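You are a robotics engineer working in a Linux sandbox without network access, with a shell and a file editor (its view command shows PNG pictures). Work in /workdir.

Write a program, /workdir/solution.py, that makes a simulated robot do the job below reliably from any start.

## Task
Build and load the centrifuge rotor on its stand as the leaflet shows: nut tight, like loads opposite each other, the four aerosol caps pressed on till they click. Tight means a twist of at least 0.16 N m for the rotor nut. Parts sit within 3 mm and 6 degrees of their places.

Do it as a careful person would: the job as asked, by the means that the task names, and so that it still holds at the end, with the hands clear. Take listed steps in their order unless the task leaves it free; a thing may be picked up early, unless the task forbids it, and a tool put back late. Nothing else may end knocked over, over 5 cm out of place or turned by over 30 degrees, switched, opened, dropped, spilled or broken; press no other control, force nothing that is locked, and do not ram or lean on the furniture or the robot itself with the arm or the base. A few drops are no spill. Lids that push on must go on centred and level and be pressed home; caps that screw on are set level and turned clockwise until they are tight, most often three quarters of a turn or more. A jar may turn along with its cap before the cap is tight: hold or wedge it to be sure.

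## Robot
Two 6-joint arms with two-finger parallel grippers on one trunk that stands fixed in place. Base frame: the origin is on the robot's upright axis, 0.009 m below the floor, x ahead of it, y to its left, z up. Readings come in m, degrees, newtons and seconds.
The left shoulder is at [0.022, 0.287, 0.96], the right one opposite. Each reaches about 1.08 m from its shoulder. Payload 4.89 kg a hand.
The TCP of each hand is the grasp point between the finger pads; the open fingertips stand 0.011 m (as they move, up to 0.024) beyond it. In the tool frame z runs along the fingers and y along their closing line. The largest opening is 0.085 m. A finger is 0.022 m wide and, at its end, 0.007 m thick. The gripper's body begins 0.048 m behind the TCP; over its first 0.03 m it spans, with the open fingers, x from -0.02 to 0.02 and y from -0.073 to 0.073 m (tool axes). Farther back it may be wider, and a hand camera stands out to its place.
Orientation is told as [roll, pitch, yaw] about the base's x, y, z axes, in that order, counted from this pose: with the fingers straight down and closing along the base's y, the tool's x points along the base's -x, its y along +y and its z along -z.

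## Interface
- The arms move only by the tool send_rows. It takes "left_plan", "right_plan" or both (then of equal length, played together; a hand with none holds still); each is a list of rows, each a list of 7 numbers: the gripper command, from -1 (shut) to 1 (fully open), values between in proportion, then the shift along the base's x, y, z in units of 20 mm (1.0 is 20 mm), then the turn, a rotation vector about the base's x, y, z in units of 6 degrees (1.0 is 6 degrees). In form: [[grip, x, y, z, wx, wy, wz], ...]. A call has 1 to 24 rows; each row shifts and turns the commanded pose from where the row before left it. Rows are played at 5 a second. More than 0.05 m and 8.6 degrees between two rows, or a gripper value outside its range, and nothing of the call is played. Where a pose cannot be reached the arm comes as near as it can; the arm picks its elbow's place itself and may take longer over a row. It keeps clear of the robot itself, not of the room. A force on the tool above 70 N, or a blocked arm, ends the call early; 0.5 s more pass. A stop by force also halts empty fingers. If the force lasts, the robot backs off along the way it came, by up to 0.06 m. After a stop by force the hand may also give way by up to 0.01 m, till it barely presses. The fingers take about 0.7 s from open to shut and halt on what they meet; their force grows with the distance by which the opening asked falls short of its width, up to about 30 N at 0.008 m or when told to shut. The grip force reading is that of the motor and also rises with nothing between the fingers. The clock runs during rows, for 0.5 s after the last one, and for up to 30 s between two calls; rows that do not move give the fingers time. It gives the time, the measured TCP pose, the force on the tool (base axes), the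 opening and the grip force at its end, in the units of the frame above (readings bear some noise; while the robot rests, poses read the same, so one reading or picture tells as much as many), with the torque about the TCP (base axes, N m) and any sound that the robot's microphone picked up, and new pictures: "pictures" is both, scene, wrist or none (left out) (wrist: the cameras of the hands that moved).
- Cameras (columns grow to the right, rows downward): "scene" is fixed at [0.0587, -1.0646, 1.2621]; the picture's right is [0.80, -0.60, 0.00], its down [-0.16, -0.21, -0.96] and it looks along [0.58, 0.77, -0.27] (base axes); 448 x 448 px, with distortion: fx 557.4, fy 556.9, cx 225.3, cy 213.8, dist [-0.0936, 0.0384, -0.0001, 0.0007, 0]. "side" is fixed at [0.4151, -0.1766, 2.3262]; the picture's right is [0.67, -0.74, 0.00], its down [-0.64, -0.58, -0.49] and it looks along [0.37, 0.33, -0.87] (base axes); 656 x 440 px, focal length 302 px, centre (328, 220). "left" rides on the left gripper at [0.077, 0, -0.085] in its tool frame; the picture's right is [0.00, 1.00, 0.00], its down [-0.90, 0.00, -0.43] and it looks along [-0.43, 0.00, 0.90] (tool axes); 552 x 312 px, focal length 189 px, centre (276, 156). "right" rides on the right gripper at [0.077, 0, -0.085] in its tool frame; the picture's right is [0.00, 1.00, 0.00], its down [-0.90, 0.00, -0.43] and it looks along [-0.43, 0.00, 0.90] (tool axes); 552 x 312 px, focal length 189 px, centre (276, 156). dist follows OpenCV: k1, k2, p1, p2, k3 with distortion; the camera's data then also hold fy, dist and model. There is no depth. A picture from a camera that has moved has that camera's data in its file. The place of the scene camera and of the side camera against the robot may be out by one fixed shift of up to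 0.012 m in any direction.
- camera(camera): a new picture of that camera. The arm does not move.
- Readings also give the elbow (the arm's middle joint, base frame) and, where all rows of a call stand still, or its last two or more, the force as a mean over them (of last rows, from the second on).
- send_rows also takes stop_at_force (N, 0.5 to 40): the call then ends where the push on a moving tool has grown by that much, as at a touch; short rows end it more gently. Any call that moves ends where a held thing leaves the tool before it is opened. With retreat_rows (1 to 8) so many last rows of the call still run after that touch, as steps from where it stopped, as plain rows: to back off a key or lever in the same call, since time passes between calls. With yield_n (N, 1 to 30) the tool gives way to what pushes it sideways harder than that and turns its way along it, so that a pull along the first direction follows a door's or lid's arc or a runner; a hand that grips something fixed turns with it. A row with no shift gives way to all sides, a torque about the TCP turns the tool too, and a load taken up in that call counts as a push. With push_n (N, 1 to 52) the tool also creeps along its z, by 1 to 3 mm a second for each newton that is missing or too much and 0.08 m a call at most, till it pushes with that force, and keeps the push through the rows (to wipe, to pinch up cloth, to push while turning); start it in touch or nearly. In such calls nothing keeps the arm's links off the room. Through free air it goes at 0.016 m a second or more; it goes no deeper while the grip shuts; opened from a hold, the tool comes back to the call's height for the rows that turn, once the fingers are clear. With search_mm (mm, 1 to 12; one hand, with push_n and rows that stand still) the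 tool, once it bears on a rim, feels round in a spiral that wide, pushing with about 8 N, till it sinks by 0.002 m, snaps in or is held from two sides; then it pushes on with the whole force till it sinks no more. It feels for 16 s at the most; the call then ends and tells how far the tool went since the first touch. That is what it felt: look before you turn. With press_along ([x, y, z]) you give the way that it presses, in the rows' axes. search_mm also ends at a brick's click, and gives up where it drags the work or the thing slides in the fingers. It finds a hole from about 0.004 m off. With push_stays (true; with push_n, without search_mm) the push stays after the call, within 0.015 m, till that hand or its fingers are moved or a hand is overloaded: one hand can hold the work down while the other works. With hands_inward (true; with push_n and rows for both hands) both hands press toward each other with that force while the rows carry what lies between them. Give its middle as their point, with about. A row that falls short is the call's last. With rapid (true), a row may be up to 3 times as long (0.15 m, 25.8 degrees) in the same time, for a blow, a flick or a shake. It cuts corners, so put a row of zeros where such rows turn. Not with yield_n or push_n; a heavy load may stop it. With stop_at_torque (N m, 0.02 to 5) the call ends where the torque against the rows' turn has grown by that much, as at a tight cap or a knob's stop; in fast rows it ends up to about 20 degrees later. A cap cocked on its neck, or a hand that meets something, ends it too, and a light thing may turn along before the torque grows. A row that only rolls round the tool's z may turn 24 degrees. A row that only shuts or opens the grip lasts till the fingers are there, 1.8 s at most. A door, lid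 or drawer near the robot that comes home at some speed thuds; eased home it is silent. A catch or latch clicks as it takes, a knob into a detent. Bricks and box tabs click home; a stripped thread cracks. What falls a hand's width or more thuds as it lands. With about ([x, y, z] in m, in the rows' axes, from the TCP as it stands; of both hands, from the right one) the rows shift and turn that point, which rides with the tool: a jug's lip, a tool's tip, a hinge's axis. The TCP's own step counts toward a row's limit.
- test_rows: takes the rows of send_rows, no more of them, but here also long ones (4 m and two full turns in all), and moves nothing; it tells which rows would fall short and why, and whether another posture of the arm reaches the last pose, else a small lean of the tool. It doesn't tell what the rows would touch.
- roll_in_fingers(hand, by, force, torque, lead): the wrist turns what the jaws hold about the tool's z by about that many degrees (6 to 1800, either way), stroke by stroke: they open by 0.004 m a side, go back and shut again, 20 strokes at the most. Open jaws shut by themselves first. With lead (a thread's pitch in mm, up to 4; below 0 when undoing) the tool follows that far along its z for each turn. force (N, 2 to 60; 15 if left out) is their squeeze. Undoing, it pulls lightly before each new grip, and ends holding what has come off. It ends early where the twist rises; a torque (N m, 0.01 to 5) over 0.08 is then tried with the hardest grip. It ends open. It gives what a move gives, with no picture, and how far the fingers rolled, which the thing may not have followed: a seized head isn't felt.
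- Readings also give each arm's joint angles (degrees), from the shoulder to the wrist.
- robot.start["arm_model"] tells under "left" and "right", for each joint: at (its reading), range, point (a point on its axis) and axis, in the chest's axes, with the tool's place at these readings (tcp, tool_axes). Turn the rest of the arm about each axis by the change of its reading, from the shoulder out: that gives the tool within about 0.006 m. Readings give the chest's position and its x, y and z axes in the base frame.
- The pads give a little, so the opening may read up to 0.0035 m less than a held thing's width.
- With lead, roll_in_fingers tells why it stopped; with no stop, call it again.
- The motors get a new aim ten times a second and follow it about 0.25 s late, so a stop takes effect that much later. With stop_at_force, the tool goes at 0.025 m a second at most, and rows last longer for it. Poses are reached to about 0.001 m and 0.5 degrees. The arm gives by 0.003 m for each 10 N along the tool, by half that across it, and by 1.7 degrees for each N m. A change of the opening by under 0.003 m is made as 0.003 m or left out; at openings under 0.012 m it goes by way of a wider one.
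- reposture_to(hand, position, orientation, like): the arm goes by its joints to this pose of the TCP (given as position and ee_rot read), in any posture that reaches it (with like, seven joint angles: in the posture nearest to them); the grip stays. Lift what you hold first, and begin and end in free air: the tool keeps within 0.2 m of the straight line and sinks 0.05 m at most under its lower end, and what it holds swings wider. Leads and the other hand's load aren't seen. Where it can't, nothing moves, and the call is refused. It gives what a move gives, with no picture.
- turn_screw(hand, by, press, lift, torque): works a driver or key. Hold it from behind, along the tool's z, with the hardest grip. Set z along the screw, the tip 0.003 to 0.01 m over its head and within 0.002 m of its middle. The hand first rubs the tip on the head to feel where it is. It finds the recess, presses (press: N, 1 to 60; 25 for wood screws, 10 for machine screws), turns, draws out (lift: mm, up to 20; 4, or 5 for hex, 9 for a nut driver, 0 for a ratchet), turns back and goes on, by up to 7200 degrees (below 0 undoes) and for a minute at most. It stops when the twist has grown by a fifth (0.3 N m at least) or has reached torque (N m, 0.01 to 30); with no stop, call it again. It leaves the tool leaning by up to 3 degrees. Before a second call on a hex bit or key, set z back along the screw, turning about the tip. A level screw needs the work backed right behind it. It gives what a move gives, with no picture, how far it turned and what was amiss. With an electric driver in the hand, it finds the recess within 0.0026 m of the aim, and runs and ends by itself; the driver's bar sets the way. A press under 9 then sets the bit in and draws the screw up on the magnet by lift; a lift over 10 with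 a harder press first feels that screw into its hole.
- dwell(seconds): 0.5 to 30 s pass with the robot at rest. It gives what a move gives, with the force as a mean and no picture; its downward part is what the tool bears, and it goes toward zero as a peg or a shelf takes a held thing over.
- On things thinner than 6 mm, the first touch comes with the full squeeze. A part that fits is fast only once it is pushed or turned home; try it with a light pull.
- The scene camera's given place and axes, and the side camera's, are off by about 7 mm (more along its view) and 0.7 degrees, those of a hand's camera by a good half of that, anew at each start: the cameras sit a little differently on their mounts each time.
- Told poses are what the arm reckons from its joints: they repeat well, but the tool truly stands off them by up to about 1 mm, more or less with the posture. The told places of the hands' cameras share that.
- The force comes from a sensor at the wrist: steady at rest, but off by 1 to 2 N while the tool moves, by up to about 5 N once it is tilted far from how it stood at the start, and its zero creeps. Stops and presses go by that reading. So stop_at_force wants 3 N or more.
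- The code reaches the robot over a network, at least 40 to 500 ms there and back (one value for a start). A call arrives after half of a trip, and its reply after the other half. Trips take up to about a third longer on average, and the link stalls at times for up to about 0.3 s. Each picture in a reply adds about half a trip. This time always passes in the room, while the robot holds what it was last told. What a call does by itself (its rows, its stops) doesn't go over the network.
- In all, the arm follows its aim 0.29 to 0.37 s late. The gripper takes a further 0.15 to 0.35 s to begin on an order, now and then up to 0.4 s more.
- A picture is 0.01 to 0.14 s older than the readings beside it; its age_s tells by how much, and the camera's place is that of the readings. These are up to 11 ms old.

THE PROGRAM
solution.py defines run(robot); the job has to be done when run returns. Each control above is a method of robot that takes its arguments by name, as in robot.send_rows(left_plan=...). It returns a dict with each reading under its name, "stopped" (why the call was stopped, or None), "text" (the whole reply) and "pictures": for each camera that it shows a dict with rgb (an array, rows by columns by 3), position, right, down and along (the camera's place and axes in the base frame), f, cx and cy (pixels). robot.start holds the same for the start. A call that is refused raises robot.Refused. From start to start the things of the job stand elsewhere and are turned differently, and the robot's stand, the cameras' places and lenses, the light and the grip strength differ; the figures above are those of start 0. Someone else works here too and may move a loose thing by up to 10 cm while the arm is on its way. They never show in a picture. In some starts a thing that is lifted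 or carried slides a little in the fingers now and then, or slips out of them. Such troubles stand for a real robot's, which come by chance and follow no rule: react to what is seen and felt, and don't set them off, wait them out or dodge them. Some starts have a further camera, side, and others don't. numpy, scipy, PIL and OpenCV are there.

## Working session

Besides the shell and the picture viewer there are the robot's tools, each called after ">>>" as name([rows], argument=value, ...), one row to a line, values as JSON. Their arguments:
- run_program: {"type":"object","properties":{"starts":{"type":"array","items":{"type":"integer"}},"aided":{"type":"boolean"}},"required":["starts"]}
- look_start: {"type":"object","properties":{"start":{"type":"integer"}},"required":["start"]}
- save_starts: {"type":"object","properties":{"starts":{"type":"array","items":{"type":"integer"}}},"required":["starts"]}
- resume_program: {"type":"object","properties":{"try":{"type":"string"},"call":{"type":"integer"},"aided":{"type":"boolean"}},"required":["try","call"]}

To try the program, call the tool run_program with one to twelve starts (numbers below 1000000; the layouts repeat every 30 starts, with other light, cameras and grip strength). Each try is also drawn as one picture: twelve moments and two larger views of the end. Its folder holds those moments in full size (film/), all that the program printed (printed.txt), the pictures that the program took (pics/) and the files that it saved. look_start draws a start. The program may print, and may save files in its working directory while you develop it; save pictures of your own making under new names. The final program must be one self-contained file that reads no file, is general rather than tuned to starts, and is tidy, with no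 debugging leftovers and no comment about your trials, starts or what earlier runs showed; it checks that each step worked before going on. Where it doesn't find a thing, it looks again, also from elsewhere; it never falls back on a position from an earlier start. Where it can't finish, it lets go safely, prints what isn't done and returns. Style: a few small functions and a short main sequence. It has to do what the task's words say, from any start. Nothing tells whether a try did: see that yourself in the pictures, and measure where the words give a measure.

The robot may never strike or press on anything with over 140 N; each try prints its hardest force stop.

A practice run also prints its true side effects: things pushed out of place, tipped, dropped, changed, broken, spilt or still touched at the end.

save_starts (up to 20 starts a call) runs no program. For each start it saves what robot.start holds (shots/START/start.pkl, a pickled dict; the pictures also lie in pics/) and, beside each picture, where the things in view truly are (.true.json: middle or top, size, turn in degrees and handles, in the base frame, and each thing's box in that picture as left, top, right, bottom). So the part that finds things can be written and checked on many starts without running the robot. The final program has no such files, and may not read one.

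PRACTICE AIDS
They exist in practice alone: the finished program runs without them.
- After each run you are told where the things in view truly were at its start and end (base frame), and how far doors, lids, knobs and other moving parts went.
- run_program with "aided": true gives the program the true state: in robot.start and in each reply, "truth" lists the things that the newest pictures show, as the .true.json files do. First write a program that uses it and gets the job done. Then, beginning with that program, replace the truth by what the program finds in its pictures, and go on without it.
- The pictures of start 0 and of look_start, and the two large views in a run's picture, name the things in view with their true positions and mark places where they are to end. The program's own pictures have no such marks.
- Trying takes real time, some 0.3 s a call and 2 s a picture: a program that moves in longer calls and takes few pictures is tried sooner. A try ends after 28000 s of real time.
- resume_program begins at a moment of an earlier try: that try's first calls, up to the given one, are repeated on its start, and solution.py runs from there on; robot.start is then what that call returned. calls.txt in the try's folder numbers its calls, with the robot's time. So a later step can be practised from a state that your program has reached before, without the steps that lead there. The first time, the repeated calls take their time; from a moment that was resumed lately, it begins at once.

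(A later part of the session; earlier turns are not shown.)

```bash
cd /workdir/dev; cat src/6_* src/7_*
```

```text
# ---------------------------------------------------------------- planning

HOVER, PADS = 0.085, 0.012 * Z
STRAIGHT, SKEWS, WIDER_PER_DEGREE = (0,), (0, 14, -14, 28, -28), 0.0007
Grasp = namedtuple("Grasp", "T width tilt cost")
Move = namedtuple("Move", "cost arm part grasp start skew goal final")


def raised(T, height):
    return shift(height * Z) @ T


@lru_cache(None)
def hand_balls(opening):
    """Centres (tool frame) and radii of balls that enclose the hand, with a margin."""
    tip, half = fingertip(opening) / MM, opening / 2 / MM
    one_side = [(grid([-11, -4, 4, 11], [half, half + 7.5], tip - np.array([0, 6, 12, 20, 30])), 0.8),
                (grid([-7, 7], [half + 10], tip - np.array([22, 32])), 6),
                (grid([-12, 0, 12], [half + 7, half + 18], [tip - 45]), 10),
                (grid([-12, 12], [half / 2 + 10, half / 2 + 26, half / 2 + 39], [tip / 2 - 52]), 12),
                (grid([-15, 15], np.arange(6, 70, 12), [-53]), 7),
                (grid([-11, 11], [8, 25, 42, 58], [-66, -80]), 12)]
    body = [(grid([0], [0], [-108, -140, -175]), 44), (grid([0], [0], [-215, -262]), 56),
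            (grid([82], [0], [-96]), 27), (grid([-42], [0], [-96]), 24)]
    groups = body + one_side + [(centres * [1, -1, 1], radius) for centres, radius in one_side]
    return np.concatenate([c for c, _ in groups]) * MM, np.concatenate([np.full(len(c), r) for c, r in groups]) * MM


def room_around(centres, radii, things):
    """For rows of balls, how far (up to 3 cm) each row stays from the bench and the things."""
    room = np.minimum(centres[..., 2] - radii, 0.03)
    for thing in things:
        offset = centres - thing.middle
        near = dot(offset, offset) < (thing.shape.radius + radii + 0.03) ** 2
        if near.any():
            distance = thing.distance(centres[near]) - np.broadcast_to(radii, near.shape)[near]
            room[near] = np.minimum(room[near], distance)
    return room.min(1)


def clearance(arm, poses, opening, things, held=None):
    """For each tool pose, how clear arm, hand and load are; -1 where out of reach."""
    q, room = arm.joints(poses), np.full(len(poses), -1.0)
    centres, radii = hand_balls(round(opening, 4))
    if held:
        load = apply(held.local, held.shape.points[:120])
        centres, radii = np.r_[centres, load], np.r_[radii, np.zeros(len(load))]
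    reached = np.flatnonzero(~np.isnan(q[:, 0]))
    for i in (reached[k:k + 100] for k in range(0, len(reached), 100)):
        wrist = arm.links(q[i])[1]
        room[i] = room_around(np.concatenate([apply_each(poses[i], centres), wrist], 1),
                              np.r_[radii, np.full(wrist.shape[1], 0.06)], things)
    return room


def top_grasps(kind, yaws, depth):
    """Tool poses in the part's frame that reach so deep below its top, with every lean about the closing line."""
    for yaw, tilt in product(yaws, range(-70, 71, 10)):
        width, lean = kind.widths[int(yaw == 0)], turn(Y, -tilt)
        frame = shift((kind.height - depth + 0.011 * abs(lean[0]).sum()) * Z) @ turn(Z, yaw)
        yield Grasp(frame @ lean @ DOWN @ shift((0.011 - fingertip(width)) * Z), width, tilt, 0)


def tip_grasps(kind, yaws):
    """The same with the fingertips, from all round: at its top, middle and foot, and end to end."""
    levels = [(kind.height - 0.009, kind.widths), *((share * kind.height, kind.widths[-2:]) for share in (0.42, 0.13))]
    holds = [(shift(height * Z) @ turn(Z, yaw), widths[int(yaw == 0)]) for height, widths in levels for yaw in yaws]
    holds.append((shift(kind.shape.centre) @ turn(X, 90), kind.height))
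    for (frame, width), tilt in product(holds, range(-160, 181, 20)):
        cos, sin = np.cos(np.radians(tilt)), np.sin(np.radians(tilt))
        inset = min(0.007, (kind.widths.min() / 2 - 0.0015) / (abs(cos) + abs(sin)))
        contact = [np.sign(round(cos * sin, 3)) * (inset - 0.011), 0, fingertip(width) - inset]
        yield Grasp(frame @ turn(Y, -tilt) @ DOWN @ inv(shift(contact)), width, tilt, 0.5)


@lru_cache(None)
def grasps(kind):
    """Those grasps in which nothing but the pads touches the part."""
    def fits(grasp):
        pads = grid(np.linspace(-0.012, 0.012, 9), np.array([-0.5, 0.5]) * (grasp.width + 0.002),
                    fingertip(grasp.width) - np.arange(-0.001, 0.04, 0.003))
        centres, radii = hand_balls(grasp.width + 0.003)
        return (grasp.width < 0.075 and kind.shape.distance(apply(grasp.T, pads)).min() > 0
                and (kind.shape.distance(apply(grasp.T, centres)) > radii - 0.003).all())

    yaws = range(0, 90, 15) if kind is CROSS else (0, 90) if kind.folds else (0,)
    return [*top_grasps(kind, yaws, kind.depth), *(() if kind is CROSS else filter(fits, tip_grasps(kind, yaws)))]


def symmetries(kind):
    return np.array([turn(Z, angle) for angle in range(0, 360, 360 // (kind.folds or 24))])


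def spun(poses, point, degrees):
    """The poses after a turn about the upright through a point that is given in their own frame."""
    moved = poses @ shift(point)
    moved[..., :3, :3] = turn(Z, degrees)[:3, :3] @ moved[..., :3, :3]
    return moved @ shift(-point)


def hold_costs(arms, kind, every, poses, things, skew=0, hover=HOVER):
    """For each pose of a part, arm and grasp: how awkward it is, and under which of the part's symmetries."""
    tools = np.array(poses)[:, None, None] @ symmetries(kind) @ np.array([g.T for g in every])[:, None]
    tools, play = spun(tools, PADS, skew), FINGER_PLAY + WIDER_PER_DEGREE * abs(skew)
    widths, surcharges = np.array([(g.width, g.cost) for g in every]).T[..., None]
    lean, sideways = np.degrees(np.arccos(np.clip(-tools[..., 2, 2], -1, 1))), abs(tools[..., 2, 1])
    fair = (lean < 62) & (sideways < (0.75 if kind.folds else 0.3)) & (widths + play < WIDE + 0.006)
    costs = np.full((len(arms), *lean.shape), np.inf)
    for (cost, arm), width in product(zip(costs, arms), {g.width for g in every}):
        able, room = fair & (widths == width), np.ones(lean.shape)
        able[able] = arm.reaches(raised(tools[able], hover))
        for rise, opening in ((0, width + play), (0, width), (0.035, width + play)):
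            room[able] = np.minimum(room[able], clearance(arm, raised(tools[able], rise), min(opening, WIDE), things))
            able &= room > 0
        q = arm.joints(tools[able])
        strain = (lean[able] / 50) ** 2 + (q[:, 5] / 170) ** 6 + (16 / q[:, 2]) ** 2 + abs(q[:, 5]) / 600
        cost[able] = strain + 0.001 / (room[able] + 0.001)
    costs += surcharges + sideways
    return costs.min(3).transpose(1, 0, 2), costs.argmin(3).transpose(1, 0, 2)


def pick_costs(arms, part, things, skews):
    """As hold_costs for a part where it is, with the skew between it and the closing fingers."""
    every = grasps(part.kind)
    costs, turns = zip(*(hold_costs(arms, part.kind, every, [part.T], things, skew, 0.05) for skew in skews))
    costs = np.concatenate(costs) + np.sqrt(np.abs(skews))[:, None, None]
    return costs.min(0), np.choose(costs.argmin(0), np.concatenate(turns)), np.take(skews, costs.argmin(0))


def can_pick(bench, part, things, skews=SKEWS):
    return np.isfinite(pick_costs(bench.arms, part, [t for t in things if t is not part], skews)[0]).any()


def free_spots(bench, kind, things):
    """Roomy places among those the parts came from, handy for one arm, the other, and both."""
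    cells = grid(BENCH_X[::3], BENCH_Y[::3], [0.01])
    cells = cells[[cv2.pointPolygonTest(bench.area, (x, y), True) > 0.01 for x, y, _ in cells]]
    room = np.min([t.distance(cells) for t in things], 0)
    fits = room > kind.shape.radius + 0.008
    cells, room = cells[fits], np.minimum(room[fits], 0.11)
    stretch = [np.maximum(norm((cells - arm.shoulder)[:, :2], axis=1) - 0.78, 0) for arm in bench.arms]
    aside = 0.1 * norm(cells - bench.stand.middle, axis=1)
    best = {np.argmax(room - s - aside) for s in (*stretch, sum(stretch))} if len(cells) else ()
    return [cells[i] * [1, 1, 0] for i in best]


def resting_places(bench, kind, things):
    """Poses in which a part can be set down for a while."""
    return [shift(spot) @ turn(Z, yaw) @ rest for spot in free_spots(bench, kind, things)
            for rest in kind.rests[int(kind in TUBES):]
            for yaw in range(0, 360 if abs(rest[2, 2]) < 0.5 else 360 // (kind.folds or 360), 30)]


def plan_move(bench, part, goals, stops=(), skews=STRAIGHT):
    """The first move that gets a part to one of the goals, a low one if it can: straight there, or to a stop."""
    kind, things, poses = part.kind, bench.others(part), [*goals, *stops]
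    if part.holder:
        arms, every = [part.holder], [Grasp(inv(part.local), part.holder.opening, 0, 0)]
        first = first_turns = skews = np.zeros((1, 1), int)
    else:
        arms, every = bench.arms, grasps(kind)
        first, first_turns, skews = pick_costs(arms, part, things, skews)
    costs, turns = hold_costs(arms, kind, every, poses, things)
    flat = costs.reshape(len(poses), -1)
    legs = np.array([(row + flat).min(1) for row in flat]) + 3
    onward = np.r_[[400 * (goal[2, 3] - goals[0][2, 3]) for goal in goals], np.full(len(stops), np.inf)]
    for _ in range(3):
        onward = np.minimum(onward, (legs + onward).min(1))
    total = 3 + first + costs + onward[:, None, None]
    stop, a, g = np.unravel_index(total.argmin(), total.shape)
    start, end = part.T @ symmetries(kind)[first_turns[a, g]], poses[stop] @ symmetries(kind)[turns[stop, a, g]]
    return Move(total.min(), arms[a], part, every[g], start, skews[a, g], end, stop < len(goals))


def best_move(bench, parts, seat):
    """The first move that gets one of the parts into the seat, without a stop unless that is awkward."""
    goals = [raised(seat.T, seat.kind.short + more) for more in ((0, 0.007) if seat.kind.short else (0,))]
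    moves = [plan_move(bench, part, goals) for part in parts]
    if min(move.cost for move in moves) > 7:
        moves = [plan_move(bench, part, goals, resting_places(bench, part.kind, bench.others(part))) for part in parts]
    move = min(moves, key=FIRST)
    if np.isinf(move.cost):
        raise Trouble(f"no grasp gets a {seat.kind.name} to its place")
    note("plan", move.part.kind.name, move.cost, move.arm.name, (round(move.grasp[1] * 1000), move.grasp[2], int(move.skew)), move.start[:3, 3], move.goal[:3, 3], move.final)  #DEV
    return move


def lifted(arm, T, height):
    """The pose raised to a height, and drawn in as far as the arm needs to reach it."""
    inward = unit((arm.shoulder - T[:3, 3]) * [1, 1, 0])
    tries = np.array([shift(d * inward) @ raised(T, max(height - T[2, 3], 0)) for d in np.arange(0, 0.2, 0.004)])
    return tries[arm.reaches(tries).argmax()]


def sweep(arm, A, B):
    """Poses from A to B with the joints turning evenly, one for each row."""
    qa, qb = arm.joints(np.array([A, B]))
    fine = arm.links(np.linspace(qa, qb, 9))[0]
    size = max(max(norm(move) / 0.038, norm(spin) / 8) for move, spin in map(gap, fine, fine[1:]))
    return arm.links(np.linspace(qa, qb, int(np.ceil(8 * size - 0.02)) + 1))[0][1:]


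def route(arm, start, goal, opening, things, held=None):
    """The lowest way from start to goal that keeps well clear of the things."""
    def climb(T, height):
        return [lifted(arm, T, h) for h in (*np.arange(T[2, 3], height, 0.07), height)]

    start, end = lifted(arm, start, 0), lifted(arm, goal, 0)
    if not arm.reaches([start, end]).all():
        raise Trouble("a pose is out of reach")
    ends = clearance(arm, np.array([start, end]), opening, things, held)
    best, shortfall = None, 0.012
    for height in np.arange(min(start[2, 3], end[2, 3]), 0.42, 0.03):
        corners = climb(start, height) + climb(end, height)[::-1]
        if arm.reaches(corners).all():
            way = np.concatenate([[start]] + [sweep(arm, A, B) for A, B in zip(corners, corners[1:])])
            q = arm.joints(way)
            dense = arm.links(np.concatenate([q[:-1] + t * np.diff(q, axis=0) for t in (0.33, 0.67)] + [q]))[0]
            wanted = np.min([room + 0.15 * norm(dense[:, :3, 3] - T[:3, 3], axis=1) - 0.002
                             for room, T in zip(ends, (start, end))] + [np.full(len(dense), 0.018)], 0)
            room = clearance(arm, dense, opening, things, held)
            missing = (wanted - room).max() if room.min() > min(0, ends.min() - 0.001) else np.inf
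            if missing < shortfall:
                best, shortfall = [*way[1:-1], goal], missing
            if shortfall <= 0:
                break
    if best is None:
        raise Trouble("there is no clear way for the arm")
    return best


def camera_pose(point, distance, elevation, azimuth, row=110):
    """The tool pose from which its camera sees the point in the given row of the picture."""
    slant = 25.5 + np.degrees(np.arctan((row - 156) / 189))
    sight = shift(point) @ turn(Z, azimuth) @ turn(Y, elevation - 90) @ shift(distance * Z)
    return sight @ turn(Y, slant) @ DOWN @ shift([-0.077, 0, 0.085])


# ---------------------------------------------------------------- keeping track of the bench

# x, y (mirrored for the right hand), distance, elevation and azimuth of the looks over the bench
SURVEY = [(0.72, 0.35, 0.36, 88, 0), (0.80, 0.25, 0.32, 62, 70), (0.95, 0.38, 0.36, 60, 0),
          (0.92, 0.22, 0.36, 55, -50), (0.80, 0.18, 0.32, 80, -110), (0.95, 0.08, 0.36, 58, -20),
          (0.72, 0.05, 0.34, 88, -15)]
SECOND_SURVEY = [(0.70, 0.50, 0.32, 85, 10), (0.86, 0.50, 0.32, 72, 10), (1.06, 0.52, 0.36, 52, 5),
                 (1.05, 0.28, 0.36, 52, -10), (1.0, 0.04, 0.36, 52, -22), (0.82, 0.1, 0.33, 75, -15),
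                 (0.68, 0.22, 0.32, 85, -10)]


class Bench:
    """The arms and all that is known about the things on the bench."""

    def __init__(self, robot):
        self.arms = [Arm(robot, "left"), Arm(robot, "right")]
        self.things, self.stand, self.area = [], None, None
        self.upset, self.last_seen = [], {}

    def others(self, *parts):
        return [t for t in self.things if t not in parts]

    def forget(self, part):
        self.things, self.last_seen[part.kind] = self.others(part), part.middle
        self.upset.append(part.middle)

    def missing(self):
        return Counter(STOCK) - Counter(t.kind for t in self.things)

    def has_room_for(self, part):
        """Whether a part could be there: near where the parts were laid out, and not inside another."""
        inner = apply(part.T, part.kind.paint)
        near = self.area is None or cv2.pointPolygonTest(self.area, part.middle[:2], True) > -0.12
        return near and all(t.kind is RACK or np.mean(t.distance(inner) < 0) < 0.2 for t in self.things)

    def loose(self, kind=None):
        return [t for t in self.things if t.holder is None and t.kind.depth and kind in (None, t.kind)]

    def carried_by(self, holder):
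        return [p for t in self.things if t.holder is holder for p in (t, *self.carried_by(t))]

    def load_of(self, arm):
        """The opening that the hand needs room for, the things to keep clear of and the part in the hand."""
        held = next(iter(self.carried_by(arm)), None)
        return max(arm.opening, arm.wanted), self.others(held), held


def travel(bench, arm, goal, first=()):
    """Takes the hand, by way of the first poses, over everything to the goal; the other hand makes room."""
    for other in bench.arms:
        if other is not arm:
            park(bench, other)
    fly(bench, arm, goal, first)


def fly(bench, arm, goal, first=()):
    way = route(arm, first[-1] if first else arm.T, goal, *bench.load_of(arm))
    if not arm.follow([*first, *way]):
        raise Trouble(f"the {arm.name} arm was stopped on its way: {arm.stopped}")


def park(bench, arm):
    home = shift(np.array([0.48, 0.52, 0.33]) * arm.mirror) @ DOWN
    if norm(gap(arm.T, home)[0]) > 0.01:
        fly(bench, arm, home)


def peek(bench, arm, poses, first=()):
    """A picture from one of the poses, or from as little above them as is clear."""
    tries = np.array([lifted(arm, T, T[2, 3] + rise) for rise in np.arange(0, 0.16, 0.01) for T in poses])
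    travel(bench, arm, tries[(clearance(arm, tries, *bench.load_of(arm)) > 0.008).argmax()], first)
    return arm.look()


def look_around(bench, arm, looks):
    arm.wanted = WIDE
    return [peek(bench, arm, [camera_pose([x, y, 0.02] * arm.mirror, distance, elevation, azimuth * arm.mirror[1])])
            for x, y, distance, elevation, azimuth in looks]


def look_at(bench, point, distance, elevation, aside=0):
    """A picture of the point by the nearer hand, from as close to the given direction as it can get."""
    arm = min(bench.arms, key=lambda a: norm(point - a.shoulder) + 0.2 * norm(point - a.T[:3, 3]))
    dx, dy, _ = point - arm.shoulder
    changes = sorted(product((0, 0.03, 0.06, 0.1, 0.15, 0.25), (0, 10, -10, -20, -30), (0, 20, -20, 40, -40)),
                     key=lambda c: c[0] / 0.003 + abs(c[1]) + abs(c[2]) / 2)
    poses = np.array([camera_pose(point, distance + d, elevation + e, np.degrees(np.arctan2(dy, dx)) + aside + a, 95)
                      for d, e, a in changes])
    clear = clearance(arm, poses, WIDE, bench.things) > 0.015
    if not clear.any():
        raise Trouble("no hand can get a look at a place")
    arm.wanted = WIDE
    travel(bench, arm, poses[clear.argmax()])
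    return arm.look()


def find(bench, views, kind, tries, anyhow):
    """Adds the missing parts of this kind that the views show."""
    def accept(least):
        for score, part in sorted(matches, key=FIRST, reverse=True):
            if score > least and kind in bench.missing() and bench.has_room_for(part):
                if not anyhow or score * credibility(views, part) > least:
                    bench.things.append(part)
                    found.append(part)
                    if anyhow: note("found", kind.name, float(score), float(credibility(views, part)), part.middle, part.T[2, :3])  #DEV

    def worth_trying(spot):
        return spot is not None and kind in bench.missing() and all(part.distance(spot) > 0.005 for part in found)

    found, matches = [], []
    rests = kind.rests[:2 + anyhow if kind is CAP else 1 + 3 * anyhow]
    for spots in zip_longest(*(colour_spots(views, kind, rest, tries, bench.things) for rest in rests)):
        matches += [match_at(views, kind, turned_poses(kind, rest, spot), bench.things)
                    for rest, spot in zip(rests, spots) if worth_trying(spot)]
        accept(SURE)
    if anyhow and kind in bench.missing() and kind.depth:
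        spots = colour_spots(views, kind, rests[:2][-1], tries, bench.things, np.arange(0, 0.11, 0.012))
        for spot in sorted(spots, key=lambda spot: norm((spot - bench.last_seen.get(kind, spot))[:2]))[:4]:
            if worth_trying(spot):
                matches.append(match_tumbled(views, kind, spot, bench.things))
                note("tumbled", kind.name, spot, float(matches[-1][0]), matches[-1][1].middle)  #DEV
                accept(SURE)
    accept(FOUND + 0.06 * anyhow)


def take_stock(bench, views, anyhow=False):
    """Adds the missing parts that the views show, lying as they are laid out or anyhow."""
    for tries in (12,) if anyhow else (8, 20):
        for kind in bench.missing():
            find(bench, views, kind, tries, anyhow)
    weigh_mouths(bench, views)


def weigh_mouths(bench, views):
    """Adds up what the views show of the open ends of caps and adapters. Gives those that are still in doubt."""
    doubtful = [part for part in bench.loose() if part.kind in (CAP, *ADAPTERS) and part.mouth_seen < 0.7]
    for part in doubtful:
        evidence = part.mouth_seen + sum(mouth_evidence(view, part, bench.things) for view in views)
        part.mouth_seen = abs(evidence)
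        if views and part.mouth_seen < 1.5: note("mouth", part.kind.name, part.middle, float(evidence))  #DEV
        if evidence < 0:
            flip(part)
    return [part for part in doubtful if part.mouth_seen < 0.7]


def find_mouths(bench):
    """Looks along each cap and adapter till it is plain which end is open."""
    for part in weigh_mouths(bench, []):
        for aside in sorted(range(-70, 71, 35), key=lambda a: -abs(turn(Z, a)[:, 0] @ part.T[:, 2])):
            if part in weigh_mouths(bench, []):
                weigh_mouths(bench, [look_at(bench, part.middle, 0.2, 50, aside)])


def first_stock(bench, views):
    """Calibrates the cameras on the plainest parts, finds the parts and calibrates again on them."""
    plain = (STAND, CROSS, *ADAPTERS)
    marks = [rough_matches(views, kind, turned_poses(kind, kind.upright, spot))[0] for kind in plain
             for spot in colour_spots(views, kind, kind.upright, STOCK[kind])]
    for reaches in ((14, 14), (8, 4, 3), (3, 2)):
        calibrate(bench.arms, views, marks, reaches)
    for view in views:
        del view.unblocked
    bench.things = []
    take_stock(bench, views)
    quality = calibrate(bench.arms, views, [t for t in bench.things if t.kind in plain], (3, 2, 1.5))
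    note("calibrated", quality, *[x for a in bench.arms for x in (a.mount[:3, 3], a.origin)], [k.name for k in bench.missing()])  #DEV
    return quality > SURE


def seek(bench):
    """Looks all over the bench for the missing parts."""
    for looks, arm in product((SECOND_SURVEY, SURVEY), bench.arms):
        if bench.missing():
            take_stock(bench, look_around(bench, arm, looks), anyhow=True)
    find_mouths(bench)


def rack_under(tubes):
    feet = np.array([tube.T[:3, 3] for tube in tubes]) * [1, 1, 0]
    dx, dy, _ = np.linalg.svd(feet - feet.mean(0))[2][0]
    return Part(RACK, shift(feet.mean(0)) @ turn(Z, np.degrees(np.arctan2(dy, dx))))


def survey(bench):
    """Finds the stand and the parts."""
    for looks in (SURVEY, SECOND_SURVEY):
        if first_stock(bench, [view for arm in bench.arms for view in look_around(bench, arm, looks)]):
            break
    seek(bench)
    if STAND in bench.missing() or sum(bench.missing().values()) > 2:
        raise Trouble("not found: " + ", ".join(kind.name for kind in bench.missing()))
    bench.stand = next(t for t in bench.things if t.kind is STAND)
    bench.area = cv2.convexHull(np.array([t.middle[:2] for t in bench.things], np.float32))
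    bench.things.append(rack_under([t for t in bench.things if t.kind in TUBES and t.T[2, 2] > 0.9]))
    find_drive(bench)


def find_drive(bench):
    """Reads from close by how the square drive on the stand is turned."""
    stand = bench.stand
    views = [look_at(bench, stand.middle, 0.14, 45, aside) for aside in (30, -30)]
    refine(stand, outlines(views, [stand], bench.things, most=1500), stand.T, (0.002, 0.002, 0, 0, 0, 0))
    drives = [Part(DRIVE, stand.T @ turn(Z, yaw)) for yaw in range(0, 90, 3)]
    for drive in drives:
        refine(drive, outlines(views, [drive]), drive.T, (3e-4, 3e-4, 3e-4, 0, 0, 0.1), (2, 1.5, 1.5))
    votes = sum(np.exp(support(outlines(views, [drive])) / 0.06) * complex(*drive.T[:2, 0]) ** 4 for drive in drives)
    stand.T = shift(stand.T[:3, 3]) @ turn(Z, np.angle(votes, deg=True) / 4)
    snap("drive", views, [stand], stand.T[:3, 3], np.degrees(np.arctan2(stand.T[1, 0], stand.T[0, 0])) % 90)  #DEV


def check_bench(bench, views):
    """Follows up or forgets the loose parts that the views should show well but don't. True if none is gone."""
    before = bench.loose()
    for part in before:
        plain = [o.view for o in outlines(views, [part], bench.things) if o.share > 0.7 and o.weight > 9]
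        there = presence(plain, part, bench.things) if plain else 1
        if there < FOUND:
            poses = [spun(part.T, part.shape.centre, angle) for angle in range(-30, 31, 5)]
            score, seen = match_at(plain, part.kind, poses, bench.others(part))
            snap("doubt", plain[:1], [part, seen], part.kind.name, there, score, part.middle, seen.middle)  #DEV
            if score > max(there + 0.2, 0.5):
                part.T = seen.T
            elif there < 0.25 and (score < 0.3 or norm(seen.middle - part.middle) > 0.005):
                bench.forget(part)
    return bench.loose() == before
```

```bash
cd /workdir/dev; cat src/8_* src/9_*
```

```text
# ---------------------------------------------------------------- handling the parts

TOUCH, SEATED, ON_DRIVE = 4, 0.0025, 0.011


def reach_down(bench, arm, tool):
    """Brings the open fingers down to the tool pose, feeling for anything in their way."""
    travel(bench, arm, raised(tool, 0.035))
    if not arm.follow([tool], stop_at_force=TOUCH) and norm(gap(arm.T, tool)[0]) > 0.003:
        raise Trouble("the fingers met something on their way down")


def pick(bench, move):
    """Takes hold of the part, after a close look at where it is now."""
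    def tool(skew=move.skew):
        return spun(part.T @ grasp.T, PADS, skew)

    arm, part, grasp, wider = move.arm, move.part, move.grasp, WIDER_PER_DEGREE * abs(move.skew)
    part.T, arm.wanted = move.start, min(grasp.width + FINGER_PLAY + wider, WIDE)
    view = peek(bench, arm, [raised(tool(), 0.05) @ shift(-0.02 * X)])
    seen = check_place(bench, part, view)
    snap("pick", [view], [part], part.kind.name, *gap(move.start, part.T), seen)  #DEV
    if not check_bench(bench, [view]) or clearance(arm, tool()[None], arm.wanted, bench.others(part))[0] < -0.001:
        raise Trouble("a part is no longer where it was")
    reach_down(bench, arm, tool())
    view = arm.look()
    still = check_place(bench, part, view)
    snap("close", [view], [part], *gap(move.start, part.T), still)  #DEV
    if still < min(0.4 * seen, 0.2):
        raise Trouble("the part is no longer between the fingers")
    arm.grip(grasp.width, wider)
    followed = np.interp(arm.opening - grasp.width, [0.001, wider + 0.001], [move.skew, 0])
    part.T = part.picked_at = tool(followed) @ inv(grasp.T)
    part.pass_to(arm)
    part.local[1, 3] -= (part.local @ grasp.T)[1, 3]


def check_place(bench, part, view):
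    """Fits where a part stands on the bench, and tells how surely it is there."""
    spread = (0.002, 0.002, 0.0001, 0, 0, 0.05 if part.kind.folds or part.T[2, 2] < 0.9 else 0)
    refine(part, outlines([view], [part], bench.things), shift(part.middle), spread)
    return presence([view], part, bench.things)


def check_hold(part, views):
    """Fits how the part sits in the fingers, where it may have slid or swung a little."""
    arm, before, fits = part.holder, part.T, []
    views = [view.carried_along() for view in views]
    pads = arm.T @ shift((fingertip(arm.opening) - 0.011) * Z)
    slides = grid(np.arange(-0.012, 0.0121, 0.001), [0], np.arange(-0.008, 0.02, 0.001)) @ pads[:3, :3].T
    guesses = [(before, 0.0004, 0)]
    for swing in range(-15, 16, 3):
        part.T = pads @ turn(Y, swing) @ inv(pads) @ before
        scores = sum(o.likeness(slides) for o in outlines(views, [part], most=120)) * (1 - 8 * norm(slides, axis=1))
        slide = slides[scores.argmax()]
        guesses.append((shift(slide) @ part.T, 0.002, 0.08 + 0.007 * abs(swing) + 5 * norm(slide)))
    for part.T, slack, doubt in guesses:
        refine(part, outlines(views, [part]), pads, (slack + 0.0005, 0.002, slack, 0.01, 0.03, 0.01), (4, 2, 1.5))
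        fits.append((support(outlines(views, [part])) - doubt, part.T))
    note("hold", *[x for s, T in (fits[0], max(fits[1:], key=FIRST)) for x in (s, inv(pads)[:3, :3] @ (apply(T @ inv(before), pads[:3, 3]) - pads[:3, 3]), (inv(pads)[:3, :3] @ gap(before, T)[1]).round(1).tolist())], "SLID" * (max(fits, key=FIRST) is not fits[0]))  #DEV
    part.T = max(fits, key=FIRST)[1]


def check_swing(bench, bucket, views):
    """Fits how far a bucket with its load has swung on its pins."""
    def lines():
        return [o for view in views for o in outlines([view], group, view.as_then(bench.things), most=800)]

    def likeness(swing):
        bucket.T = before @ PIVOT @ turn(Y, swing) @ inv(PIVOT)
        return sum(o.share * o.likeness(np.zeros((1, 2)))[0] for o in seen) * (1 - abs(swing) / 100)

    group, before = [bucket, *bench.carried_by(bucket)], bucket.T
    seen = lines()
    likeness(max(range(-15, 16), key=likeness) if seen else 0)
    refine(bucket, lines(), bucket.T @ PIVOT, (0.001, 0.0015, 0.0003, 0.003, 0.03, 0.015))
    snap("swing", views, group, gap(before @ PIVOT, bucket.T @ PIVOT)[0], (bucket.T[:3, :3].T @ gap(before, bucket.T)[1]).round(1).tolist(), "now", swing_of(bucket), support(lines()))  #DEV


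def swing_of(bucket):
    return -np.degrees(np.arcsin(bucket.T[2, 0]))


def check_target(bench, seat, views):
    """Fits the stand, the cross or the swinging bucket that the seat belongs to."""
    base = seat.holder.holder if seat.kind in TUBES else seat.holder
    if base.kind is BUCKET:
        return check_swing(bench, base, views)
    group = [base, *bench.carried_by(base)]
    before = base.T  #DEV
    lines = [o for view in views for o in outlines([view], group, view.as_then(bench.things), most=800)]
    yaw = 0.05 * any(part.kind is CROSS for part in group)
    refine(bench.stand, lines, bench.stand.T, (0.002, 0.002, 0, 0, 0, yaw), (5, 4, 3, 2, 1.5))
    snap("target", views, group, base.kind.name, gap(before, base.T)[0], (base.T[:3, :3].T @ gap(before, base.T)[1]).round(1).tolist(), support(lines))  #DEV


def tool_for(part, pose):
    """The tool pose that puts the held part there."""
    return pose @ inv(part.local)


def lower(part, goal, entry=0):
    """Lowers a held part, slowest where it enters and where it ends. Gives the height left to its goal."""
    tool, now = tool_for(part, goal), part.T[2, 3] - goal[2, 3]
    heights = np.r_[now, np.arange(entry + 0.004, max(entry - 0.007, 0.011), -0.002), np.linspace(0.011, -0.001, 8)]
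    part.holder.follow([raised(tool, h) for h in heights if h <= now], stop_at_force=TOUCH)
    note("lowered", gap(goal, part.T)[0], gap(goal, part.T)[1].round(1).tolist())  #DEV
    return part.T[2, 3] - goal[2, 3]


def back_off(bench, arm):
    """Opens the fingers, goes up and gives a picture of what they held."""
    arm.let_go()
    return peek(bench, arm, [raised(arm.T, 0.045) @ shift(-0.01 * X)], [raised(arm.T, 0.015), raised(arm.T, 0.04)])


def lift_off(part):
    """Poses that take a part just picked straight up, out of any rack."""
    return [raised(part.holder.T, h) for h in ((0.008, 0.025, 0.05) if part.kind in TUBES else (0.005, 0.02))]


def set_down(bench, move):
    """Puts the held part on the bench, to take it anew from there."""
    arm, part = move.arm, move.part
    view = peek(bench, arm, [raised(tool_for(part, move.goal), 0.03)], lift_off(part))
    check_hold(part, [view])
    snap("down", [view], [part])  #DEV
    if lower(part, move.goal) > 0.011:
        raise Trouble("something is in the way on the bench")
    part.holder, part.local = None, move.goal
    view = back_off(bench, arm)
    check_place(bench, part, view)
    check_bench(bench, [view])
    if part not in bench.things:
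        raise Trouble(f"the {part.kind.name} didn't stay where it was put")


def put_aside(bench, part, planned=()):
    """Puts a loose or held part on a free spot of the bench, away from the planned things too."""
    for step in (set_down,) if part.holder else (pick, set_down):
        places = resting_places(bench, part.kind, [*bench.things, *planned]) + [part.picked_at] * bool(part.holder)
        move = places and plan_move(bench, part, places, skews=SKEWS)
        if not move or np.isinf(move.cost):
            raise Trouble(f"there is no place to put the {part.kind.name} aside")
        note("plan", "aside " + move.part.kind.name, move.cost, move.arm.name, (round(move.grasp[1] * 1000), move.grasp[2], int(move.skew)), move.start[:3, 3], move.goal[:3, 3], False)  #DEV
        step(bench, move)


def make_room(bench, parts):
    """Puts loose neighbours aside till the hand can get at one of the parts, and gives that one."""
    for crowd, part in product((0, 6), parts):
        blockers = sorted(set(bench.loose()) - {part}, key=lambda t: norm(t.middle - part.middle))[:crowd]
        if can_pick(bench, part, bench.others(*blockers)):
            for thing in blockers[::-1]:
                if can_pick(bench, part, [thing, *bench.others(*blockers)]):
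                    blockers.remove(thing)
            for thing in sorted(blockers, key=lambda t: t.middle[0]):
                put_aside(bench, thing)
            return part
    raise Trouble(f"no hand can get at the {parts[0].kind.name}")


def ease_in(part, goal, zero):
    """Feels for the way in with a light push, twisting the cross to and fro on its drive. True if it went in."""
    def height():
        return part.T[2, 3] - goal[2, 3]

    arm, cross = part.holder, part.kind is CROSS
    if not cross or height() > 0.02:
        arm.push(zero + 6, search_mm=4)
    for twist in (2.5, -5, 7.5, -10, 12.5, -15):
        if cross and ON_DRIVE < height() < 0.02:
            arm.follow([tool_for(part, part.T @ turn(Z, twist * min(t, 1))) for t in np.linspace(0.1, 1.4, 10)],
                       push_n=float(max(zero + 6, 1)), press_along=[0, 0, -1])
            note("twisted", twist, height())  #DEV
    if cross and height() < ON_DRIVE:
        arm.push(zero + 10, rows=10)
    note("eased", gap(goal, part.T)[0], gap(goal, part.T)[1].round(1).tolist())  #DEV
    return height() < (ON_DRIVE if cross else SEATED)


def bring(bench, move, seat):
    """Carries the held part over its seat, lines the two up by sight and lowers it in."""
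    arm, part, kind = move.arm, move.part, seat.kind
    offset, first, heights = inv(seat.T) @ move.goal, lift_off(part), []
    entry = kind.entry - offset[2, 3]
    for miss in np.array([0 * X, X, -X, 1.5 * Y, -1.5 * Y]) * 0.0008:
        over = raised(tool_for(part, seat.T @ offset), entry + 0.02)
        views = [peek(bench, arm, [over @ shift(side * Y) for side in (0.055, -0.055)], first), peek(bench, arm, [over])]
        check_hold(part, views)
        snap("held", views[-1:], [part])  #DEV
        check_target(bench, seat, views)
        goal, zero, arm.heard = seat.T @ shift(miss) @ offset, arm.force[2], ""
        heights.append(lower(part, goal, entry))
        blocked = heights[-1] > (0.02 if kind is CAP else entry + 0.003)
        if heights[-1] < SEATED or not blocked and ease_in(part, goal, zero):
            seat.fast = kind is CAP and press(arm, zero, arm.squeeze)
            return
        if kind is CAP and len(heights) > 1 and min(heights) > 0.045:
            flip(part)
            raise Trouble("the cap's closed end is down")
        first = [raised(tool_for(part, goal), max(entry, heights[-1]) + 0.015)]
    raise Trouble(f"the {kind.name} doesn't go in")


def seen_seated(bench, seat, views, least):
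    """Whether the views, or else further ones, show a part in the seat; if so, it is known to be there from now on."""
    bench.things = [*bench.others(seat), seat]
    for view in chain(views, (look_at(bench, seat.middle, 0.2, 60, aside) for aside in (30, -30))):
        if views:
            check_target(bench, seat, [view])
        snap("seated", [view], [seat], seat.kind.name, presence([view], seat, bench.things))  #DEV
        if presence([view], seat, bench.things) > least:
            return True
    bench.things.remove(seat)
    return False


def take(bench, seat):
    """Gets a part of the seat's kind into a hand, by way of the bench if it needs another grasp. Gives the move."""
    parts = bench.loose(seat.kind)
    if not parts:
        raise Trouble(f"no {seat.kind.name} is to be seen")
    for _ in range(5):
        if not any(can_pick(bench, part, bench.things, STRAIGHT) for part in parts):
            part = make_room(bench, parts)
            if not can_pick(bench, part, bench.things, STRAIGHT):
                put_aside(bench, part)
        move = best_move(bench, parts, seat)
        pick(bench, move)
        if move.final:
            return move
        set_down(bench, move)
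        parts = [move.part]
    raise Trouble(f"the {seat.kind.name} can't be turned the right way")


def place(bench, seat):
    """Gets a part into the seat, unless a lost one has dropped into it."""
    if seat.kind in bench.missing() and seen_seated(bench, seat, [], SURE):
        return
    move = take(bench, seat)
    bring(bench, move, seat)
    bench.things = [*bench.others(move.part), seat]
    if not seen_seated(bench, seat, [back_off(bench, move.arm)], 0.3):
        raise Trouble(f"the {seat.kind.name} didn't stay in its seat")


# ---------------------------------------------------------------- the caps

def press(arm, zero, most):
    """Presses harder and harder, up to a force, and eases off again. True if there was a click."""
    for force in np.linspace(12, most, int(most / 5)):
        if "snap" not in arm.heard:
            arm.push(zero + force, rows=4)
    arm.push(zero + 2, rows=4)
    return "snap" in arm.heard


def hold_on(bench, cap):
    """The hand, tool pose and width of the best grasp on a cap in the rotor, if there is one."""
    every = list(top_grasps(CAP, (0, 90), 0.018))
    costs, turns = hold_costs(bench.arms, CAP, every, [cap.T], bench.others(cap), hover=0.05)
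    _, a, g = best = np.unravel_index(costs.argmin(), costs.shape)
    if np.isfinite(costs[best]):
        return bench.arms[a], cap.T @ symmetries(CAP)[turns[best]] @ every[g].T, every[g].width
    return None


def press_on_top(bench, cap):
    """Presses a cap home with the fingertips, which can push harder than the grip holds."""
    if not hold_on(bench, cap):
        raise Trouble("no hand can get at a cap")
    arm, tool, _ = hold_on(bench, cap)
    arm.wanted, arm.heard = 0.016, ""
    tips = apply(tool, np.array([0.011 * np.clip(-10 * tool[2, 0], -1, 1), 0, fingertip(arm.wanted)]))
    tool = shift(apply(cap.T, CAP.height * Z) - tips) @ tool
    travel(bench, arm, raised(tool, 0.02))
    zero = arm.force[2]
    if arm.follow([raised(tool, -0.006)], pace=0.002, stop_at_force=TOUCH):
        raise Trouble("the fingers don't feel the cap")
    cap.fast = press(arm, zero, 52)
    arm.follow([raised(tool, 0.025)])
    if not cap.fast:
        raise Trouble("the cap doesn't click")


def level_buckets(bench):
    """Looks over the finished rotor and sets straight any bucket that hangs askew; it rolls back a little."""
    caps = [t for t in bench.carried_by(bench.stand) if t.kind is CAP]
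    for limit in (2, 2.4, 2.8, 5):
        views = [look_at(bench, bench.stand.middle + 0.05 * Z, 0.22, 60, aside) for aside in (35, -35)]
        for cap in caps:
            check_swing(bench, cap.holder, views)
        askew = [cap for cap in caps if abs(swing_of(cap.holder)) > limit]
        if not askew:
            return
        for cap in filter(lambda cap: hold_on(bench, cap), askew):
            (arm, tool, width), pivot, swing = hold_on(bench, cap), cap.holder.T @ PIVOT, swing_of(cap.holder)
            straighten = pivot @ turn(Y, -swing - 1.2 * np.sign(swing)) @ inv(pivot)
            arm.wanted = width + FINGER_PLAY
            reach_down(bench, arm, tool)
            arm.grip(width)
            arm.follow([straighten @ tool], pace=0.002)
            cap.holder.T = straighten @ cap.holder.T
            back_off(bench, arm)
    raise Trouble("a bucket doesn't stay level")


# ---------------------------------------------------------------- the nut

PITCH, SNUG, TIGHT, STEP = 0.00125, 0.12, 0.25, 8


def nut_stroke(bench, nut):
    """The hand and its poses about the nut, clockwise, that make the longest clear stroke."""
    strokes, lowest = [], bench.stand.T @ shift((NUT_SEAT + 0.002) * Z)
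    for arm, grasp in product(bench.arms, [g for g in top_grasps(NUT, [0], NUT.depth) if abs(g.tilt) <= 50]):
        poses = np.array([lowest @ turn(Z, -angle) @ grasp.T for angle in range(0, 720, STEP)])
        clear = clearance(arm, poses, grasp.width + FINGER_PLAY, bench.others(nut)) > 0.002
        clear &= arm.reaches(raised(poses, 0.05))
        clear[1:] &= abs(np.diff(arm.joints(poses), axis=0)).max(1) < 2 * STEP
        run = max(np.split(poses, np.flatnonzero(~clear)), key=len)[1:]
        strokes.append((len(run) - abs(grasp.tilt) / 4, arm, run))
    note("stroke", *[x for s, a, r in [max(strokes, key=FIRST)] for x in (s, a.name, len(r) * STEP)])  #DEV
    return max(strokes, key=FIRST)[1:]


def twist(arm, nut, start, angles, torque):
    """Grips the nut, turns it through the angles or up to the torque, lets go and turns back. True if it resisted."""
    height, axis = nut.local[2, 3] - NUT_SEAT, nut.T
    heights = np.maximum(height - PITCH * angles / 360, 0)
    poses = [axis @ turn(Z, -angle) @ inv(axis) @ start for angle in angles]
    arm.grip(NUT.widths[0])
    before = arm.moment[2]  #DEV
    arm.follow([raised(T, h) for T, h in zip(poses[1:], heights[1:])], stop_at_torque=torque)
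    resisted = "torque" in (arm.stopped or "")
    done = np.argmin([norm(gap(T, arm.T)[1]) for T in poses])
    note("twist", resisted, angles[done], heights[done], before - arm.moment[2], arm.force)  #DEV
    nut.local[2, 3] = NUT_SEAT + heights[done]
    arm.let_go()
    arm.follow([raised(T, heights[done]) for T in poses[done::-1]])
    return resisted


def tighten(bench, nut):
    """Runs the nut down its stud stroke by stroke, till it is snug and then twice stands a slow, firm twist."""
    arm, poses = nut_stroke(bench, nut)
    arm.wanted = NUT.widths[0] + FINGER_PLAY
    reach_down(bench, arm, raised(poses[0], nut.local[2, 3] - NUT_SEAT))
    stroke, slow = STEP * np.arange(len(poses)), np.arange(0, min(STEP * len(poses), 72), 1.5)
    for _ in range(3600 // stroke[-1] + 1):
        if all(twist(arm, nut, poses[0], *how) for how in ((stroke, SNUG), (slow, TIGHT), (slow, TIGHT))):
            break
    else:
        raise Trouble("the nut doesn't get tight")
    view, home = back_off(bench, arm), Part(NUT, bench.stand.T @ shift(NUT_SEAT * Z))
    snap("tight", [view], [home], presence([view], home, bench.others(nut)), presence([view], nut, bench.things))  #DEV
    if presence([view], home, bench.others(nut)) < presence([view], nut, bench.things) - 0.2:
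        raise Trouble("the nut jams above the cross")
    nut.T, nut.fast = home.T, True


# ---------------------------------------------------------------- the job

NUT_SEAT, TRIES = 0.096, 8


def list_seats(bench):
    """Every part at its place in the rotor, in the leaflet's order; within a step, the farthest first."""
    def seat(kind, holder, local):
        return Part(kind, holder.T @ local, holder)

    stand = bench.stand
    shoulder = min((arm.shoulder for arm in bench.arms), key=lambda s: norm(s - stand.middle))
    cross = seat(CROSS, stand, shift(0.05 * Z))
    buckets = [seat(BUCKET, cross, turn(Z, a) @ shift([0.072, 0, 0.0159]) @ inv(PIVOT)) for a in (0, 180, 90, 270)]
    pairs = sorted((buckets[:2], buckets[2:]), key=lambda pair: abs(pair[0].T[:3, 0] @ (stand.middle - shoulder)))
    yellow, red = ([seat(kind, bucket, shift(0.0046 * Z)) for bucket in pair] for kind, pair in zip(ADAPTERS, pairs))
    steps = ([cross], [seat(NUT, stand, shift((NUT_SEAT + 0.0075) * Z))], buckets, yellow, red,
             [seat(YELLOW_TUBE, adapter, shift([0, y, 0.0313])) for adapter in yellow for y in (-0.0115, 0.0115)]
             + [seat(RED_TUBE, adapter, shift(0.0134 * Z)) for adapter in red],
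             [seat(CAP, bucket, shift(0.0674 * Z)) for bucket in buckets])
    return [s for step in steps for s in sorted(step, key=lambda s: -norm(s.middle - shoulder))]


def fetch_early(bench, seats):
    """Brings those parts forward that the growing rotor would hide from the hands."""
    for part in bench.loose():
        last = max(i for i, seat in enumerate(seats) if seat.kind is part.kind)
        if not can_pick(bench, part, [bench.stand, *seats[:last]]) and can_pick(bench, part, [bench.stand]):
            make_room(bench, [part])
            put_aside(bench, part, seats)


def install(bench, seat):
    if seat not in bench.things:
        place(bench, seat)
    if seat.kind is NUT:
        tighten(bench, seat)
    if seat.kind is CAP and not seat.fast:
        press_on_top(bench, seat)


def free_hands(bench):
    """Takes the hands up out of the work and puts down what they still hold."""
    for arm in bench.arms:
        held = bench.load_of(arm)[2]
        if held and not arm.gripped:
            bench.forget(held)
        if arm.wanted == 0 and held not in bench.things:
            arm.let_go()
        if arm.T[2, 3] < 0.22:
            bench.upset.append(arm.T[:3, 3])
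            arm.follow([lifted(arm, arm.T, min(arm.T[2, 3] + rise, 0.23)) for rise in (0.01, 0.04, HOVER)])
        if held in bench.things:
            check_hold(held, [arm.look()])
            put_aside(bench, held)


def recover(bench):
    """Frees the hands, looks again where things went wrong and finds what is missing."""
    free_hands(bench)
    while bench.stand and bench.upset:
        spot = bench.upset[0] * [1, 1, 0]
        views = [look_at(bench, spot + 0.03 * Z, 0.28, *way) for way in ((85, 0), (65, 50), (65, -50))]
        check_bench(bench, views)
        take_stock(bench, views, anyhow=True)
        snap("again", views, bench.things, [k.name for k in bench.missing()])  #DEV
        bench.upset = [p for p in bench.upset if bench.missing() and norm(p[:2] - spot[:2]) > 0.1]
    if bench.stand:
        seek(bench)


def persist(step, bench, *details):
    """Does a step; after a mishap, sorts things out and tries it again."""
    for attempt in range(TRIES):
        try:
            if attempt:
                recover(bench)
            return step(bench, *details)
        except Trouble as trouble:
            note("!! TROUBLE", trouble)  #DEV
            if attempt == TRIES - 1:
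                raise


def leave(bench):
    """Takes the hands away; what they can't put on a free spot, they let go where it touches down."""
    with suppress(Trouble):
        free_hands(bench)
    for arm in bench.arms:
        with suppress(Trouble):
            if arm.gripped:
                arm.follow([raised(arm.T, -arm.T[2, 3])], stop_at_force=TOUCH)
                bench.things = bench.load_of(arm)[1]
                back_off(bench, arm)
            park(bench, arm)


def run(robot):
    bench, seats = Bench(robot), []
    try:
        persist(survey, bench)
        seats = list_seats(bench)
        persist(fetch_early, bench, seats)
        for seat in seats:
            persist(install, bench, seat)
        persist(level_buckets, bench)
        print("Done.")
    except Trouble as trouble:
        left = [s.kind.name for s in seats if s not in bench.things or s.kind in (NUT, CAP) and not s.fast]
        print(f"Gave up: {trouble}. Not done:", ", ".join([*left, "levelling"]) if seats else "everything")
    leave(bench)
```

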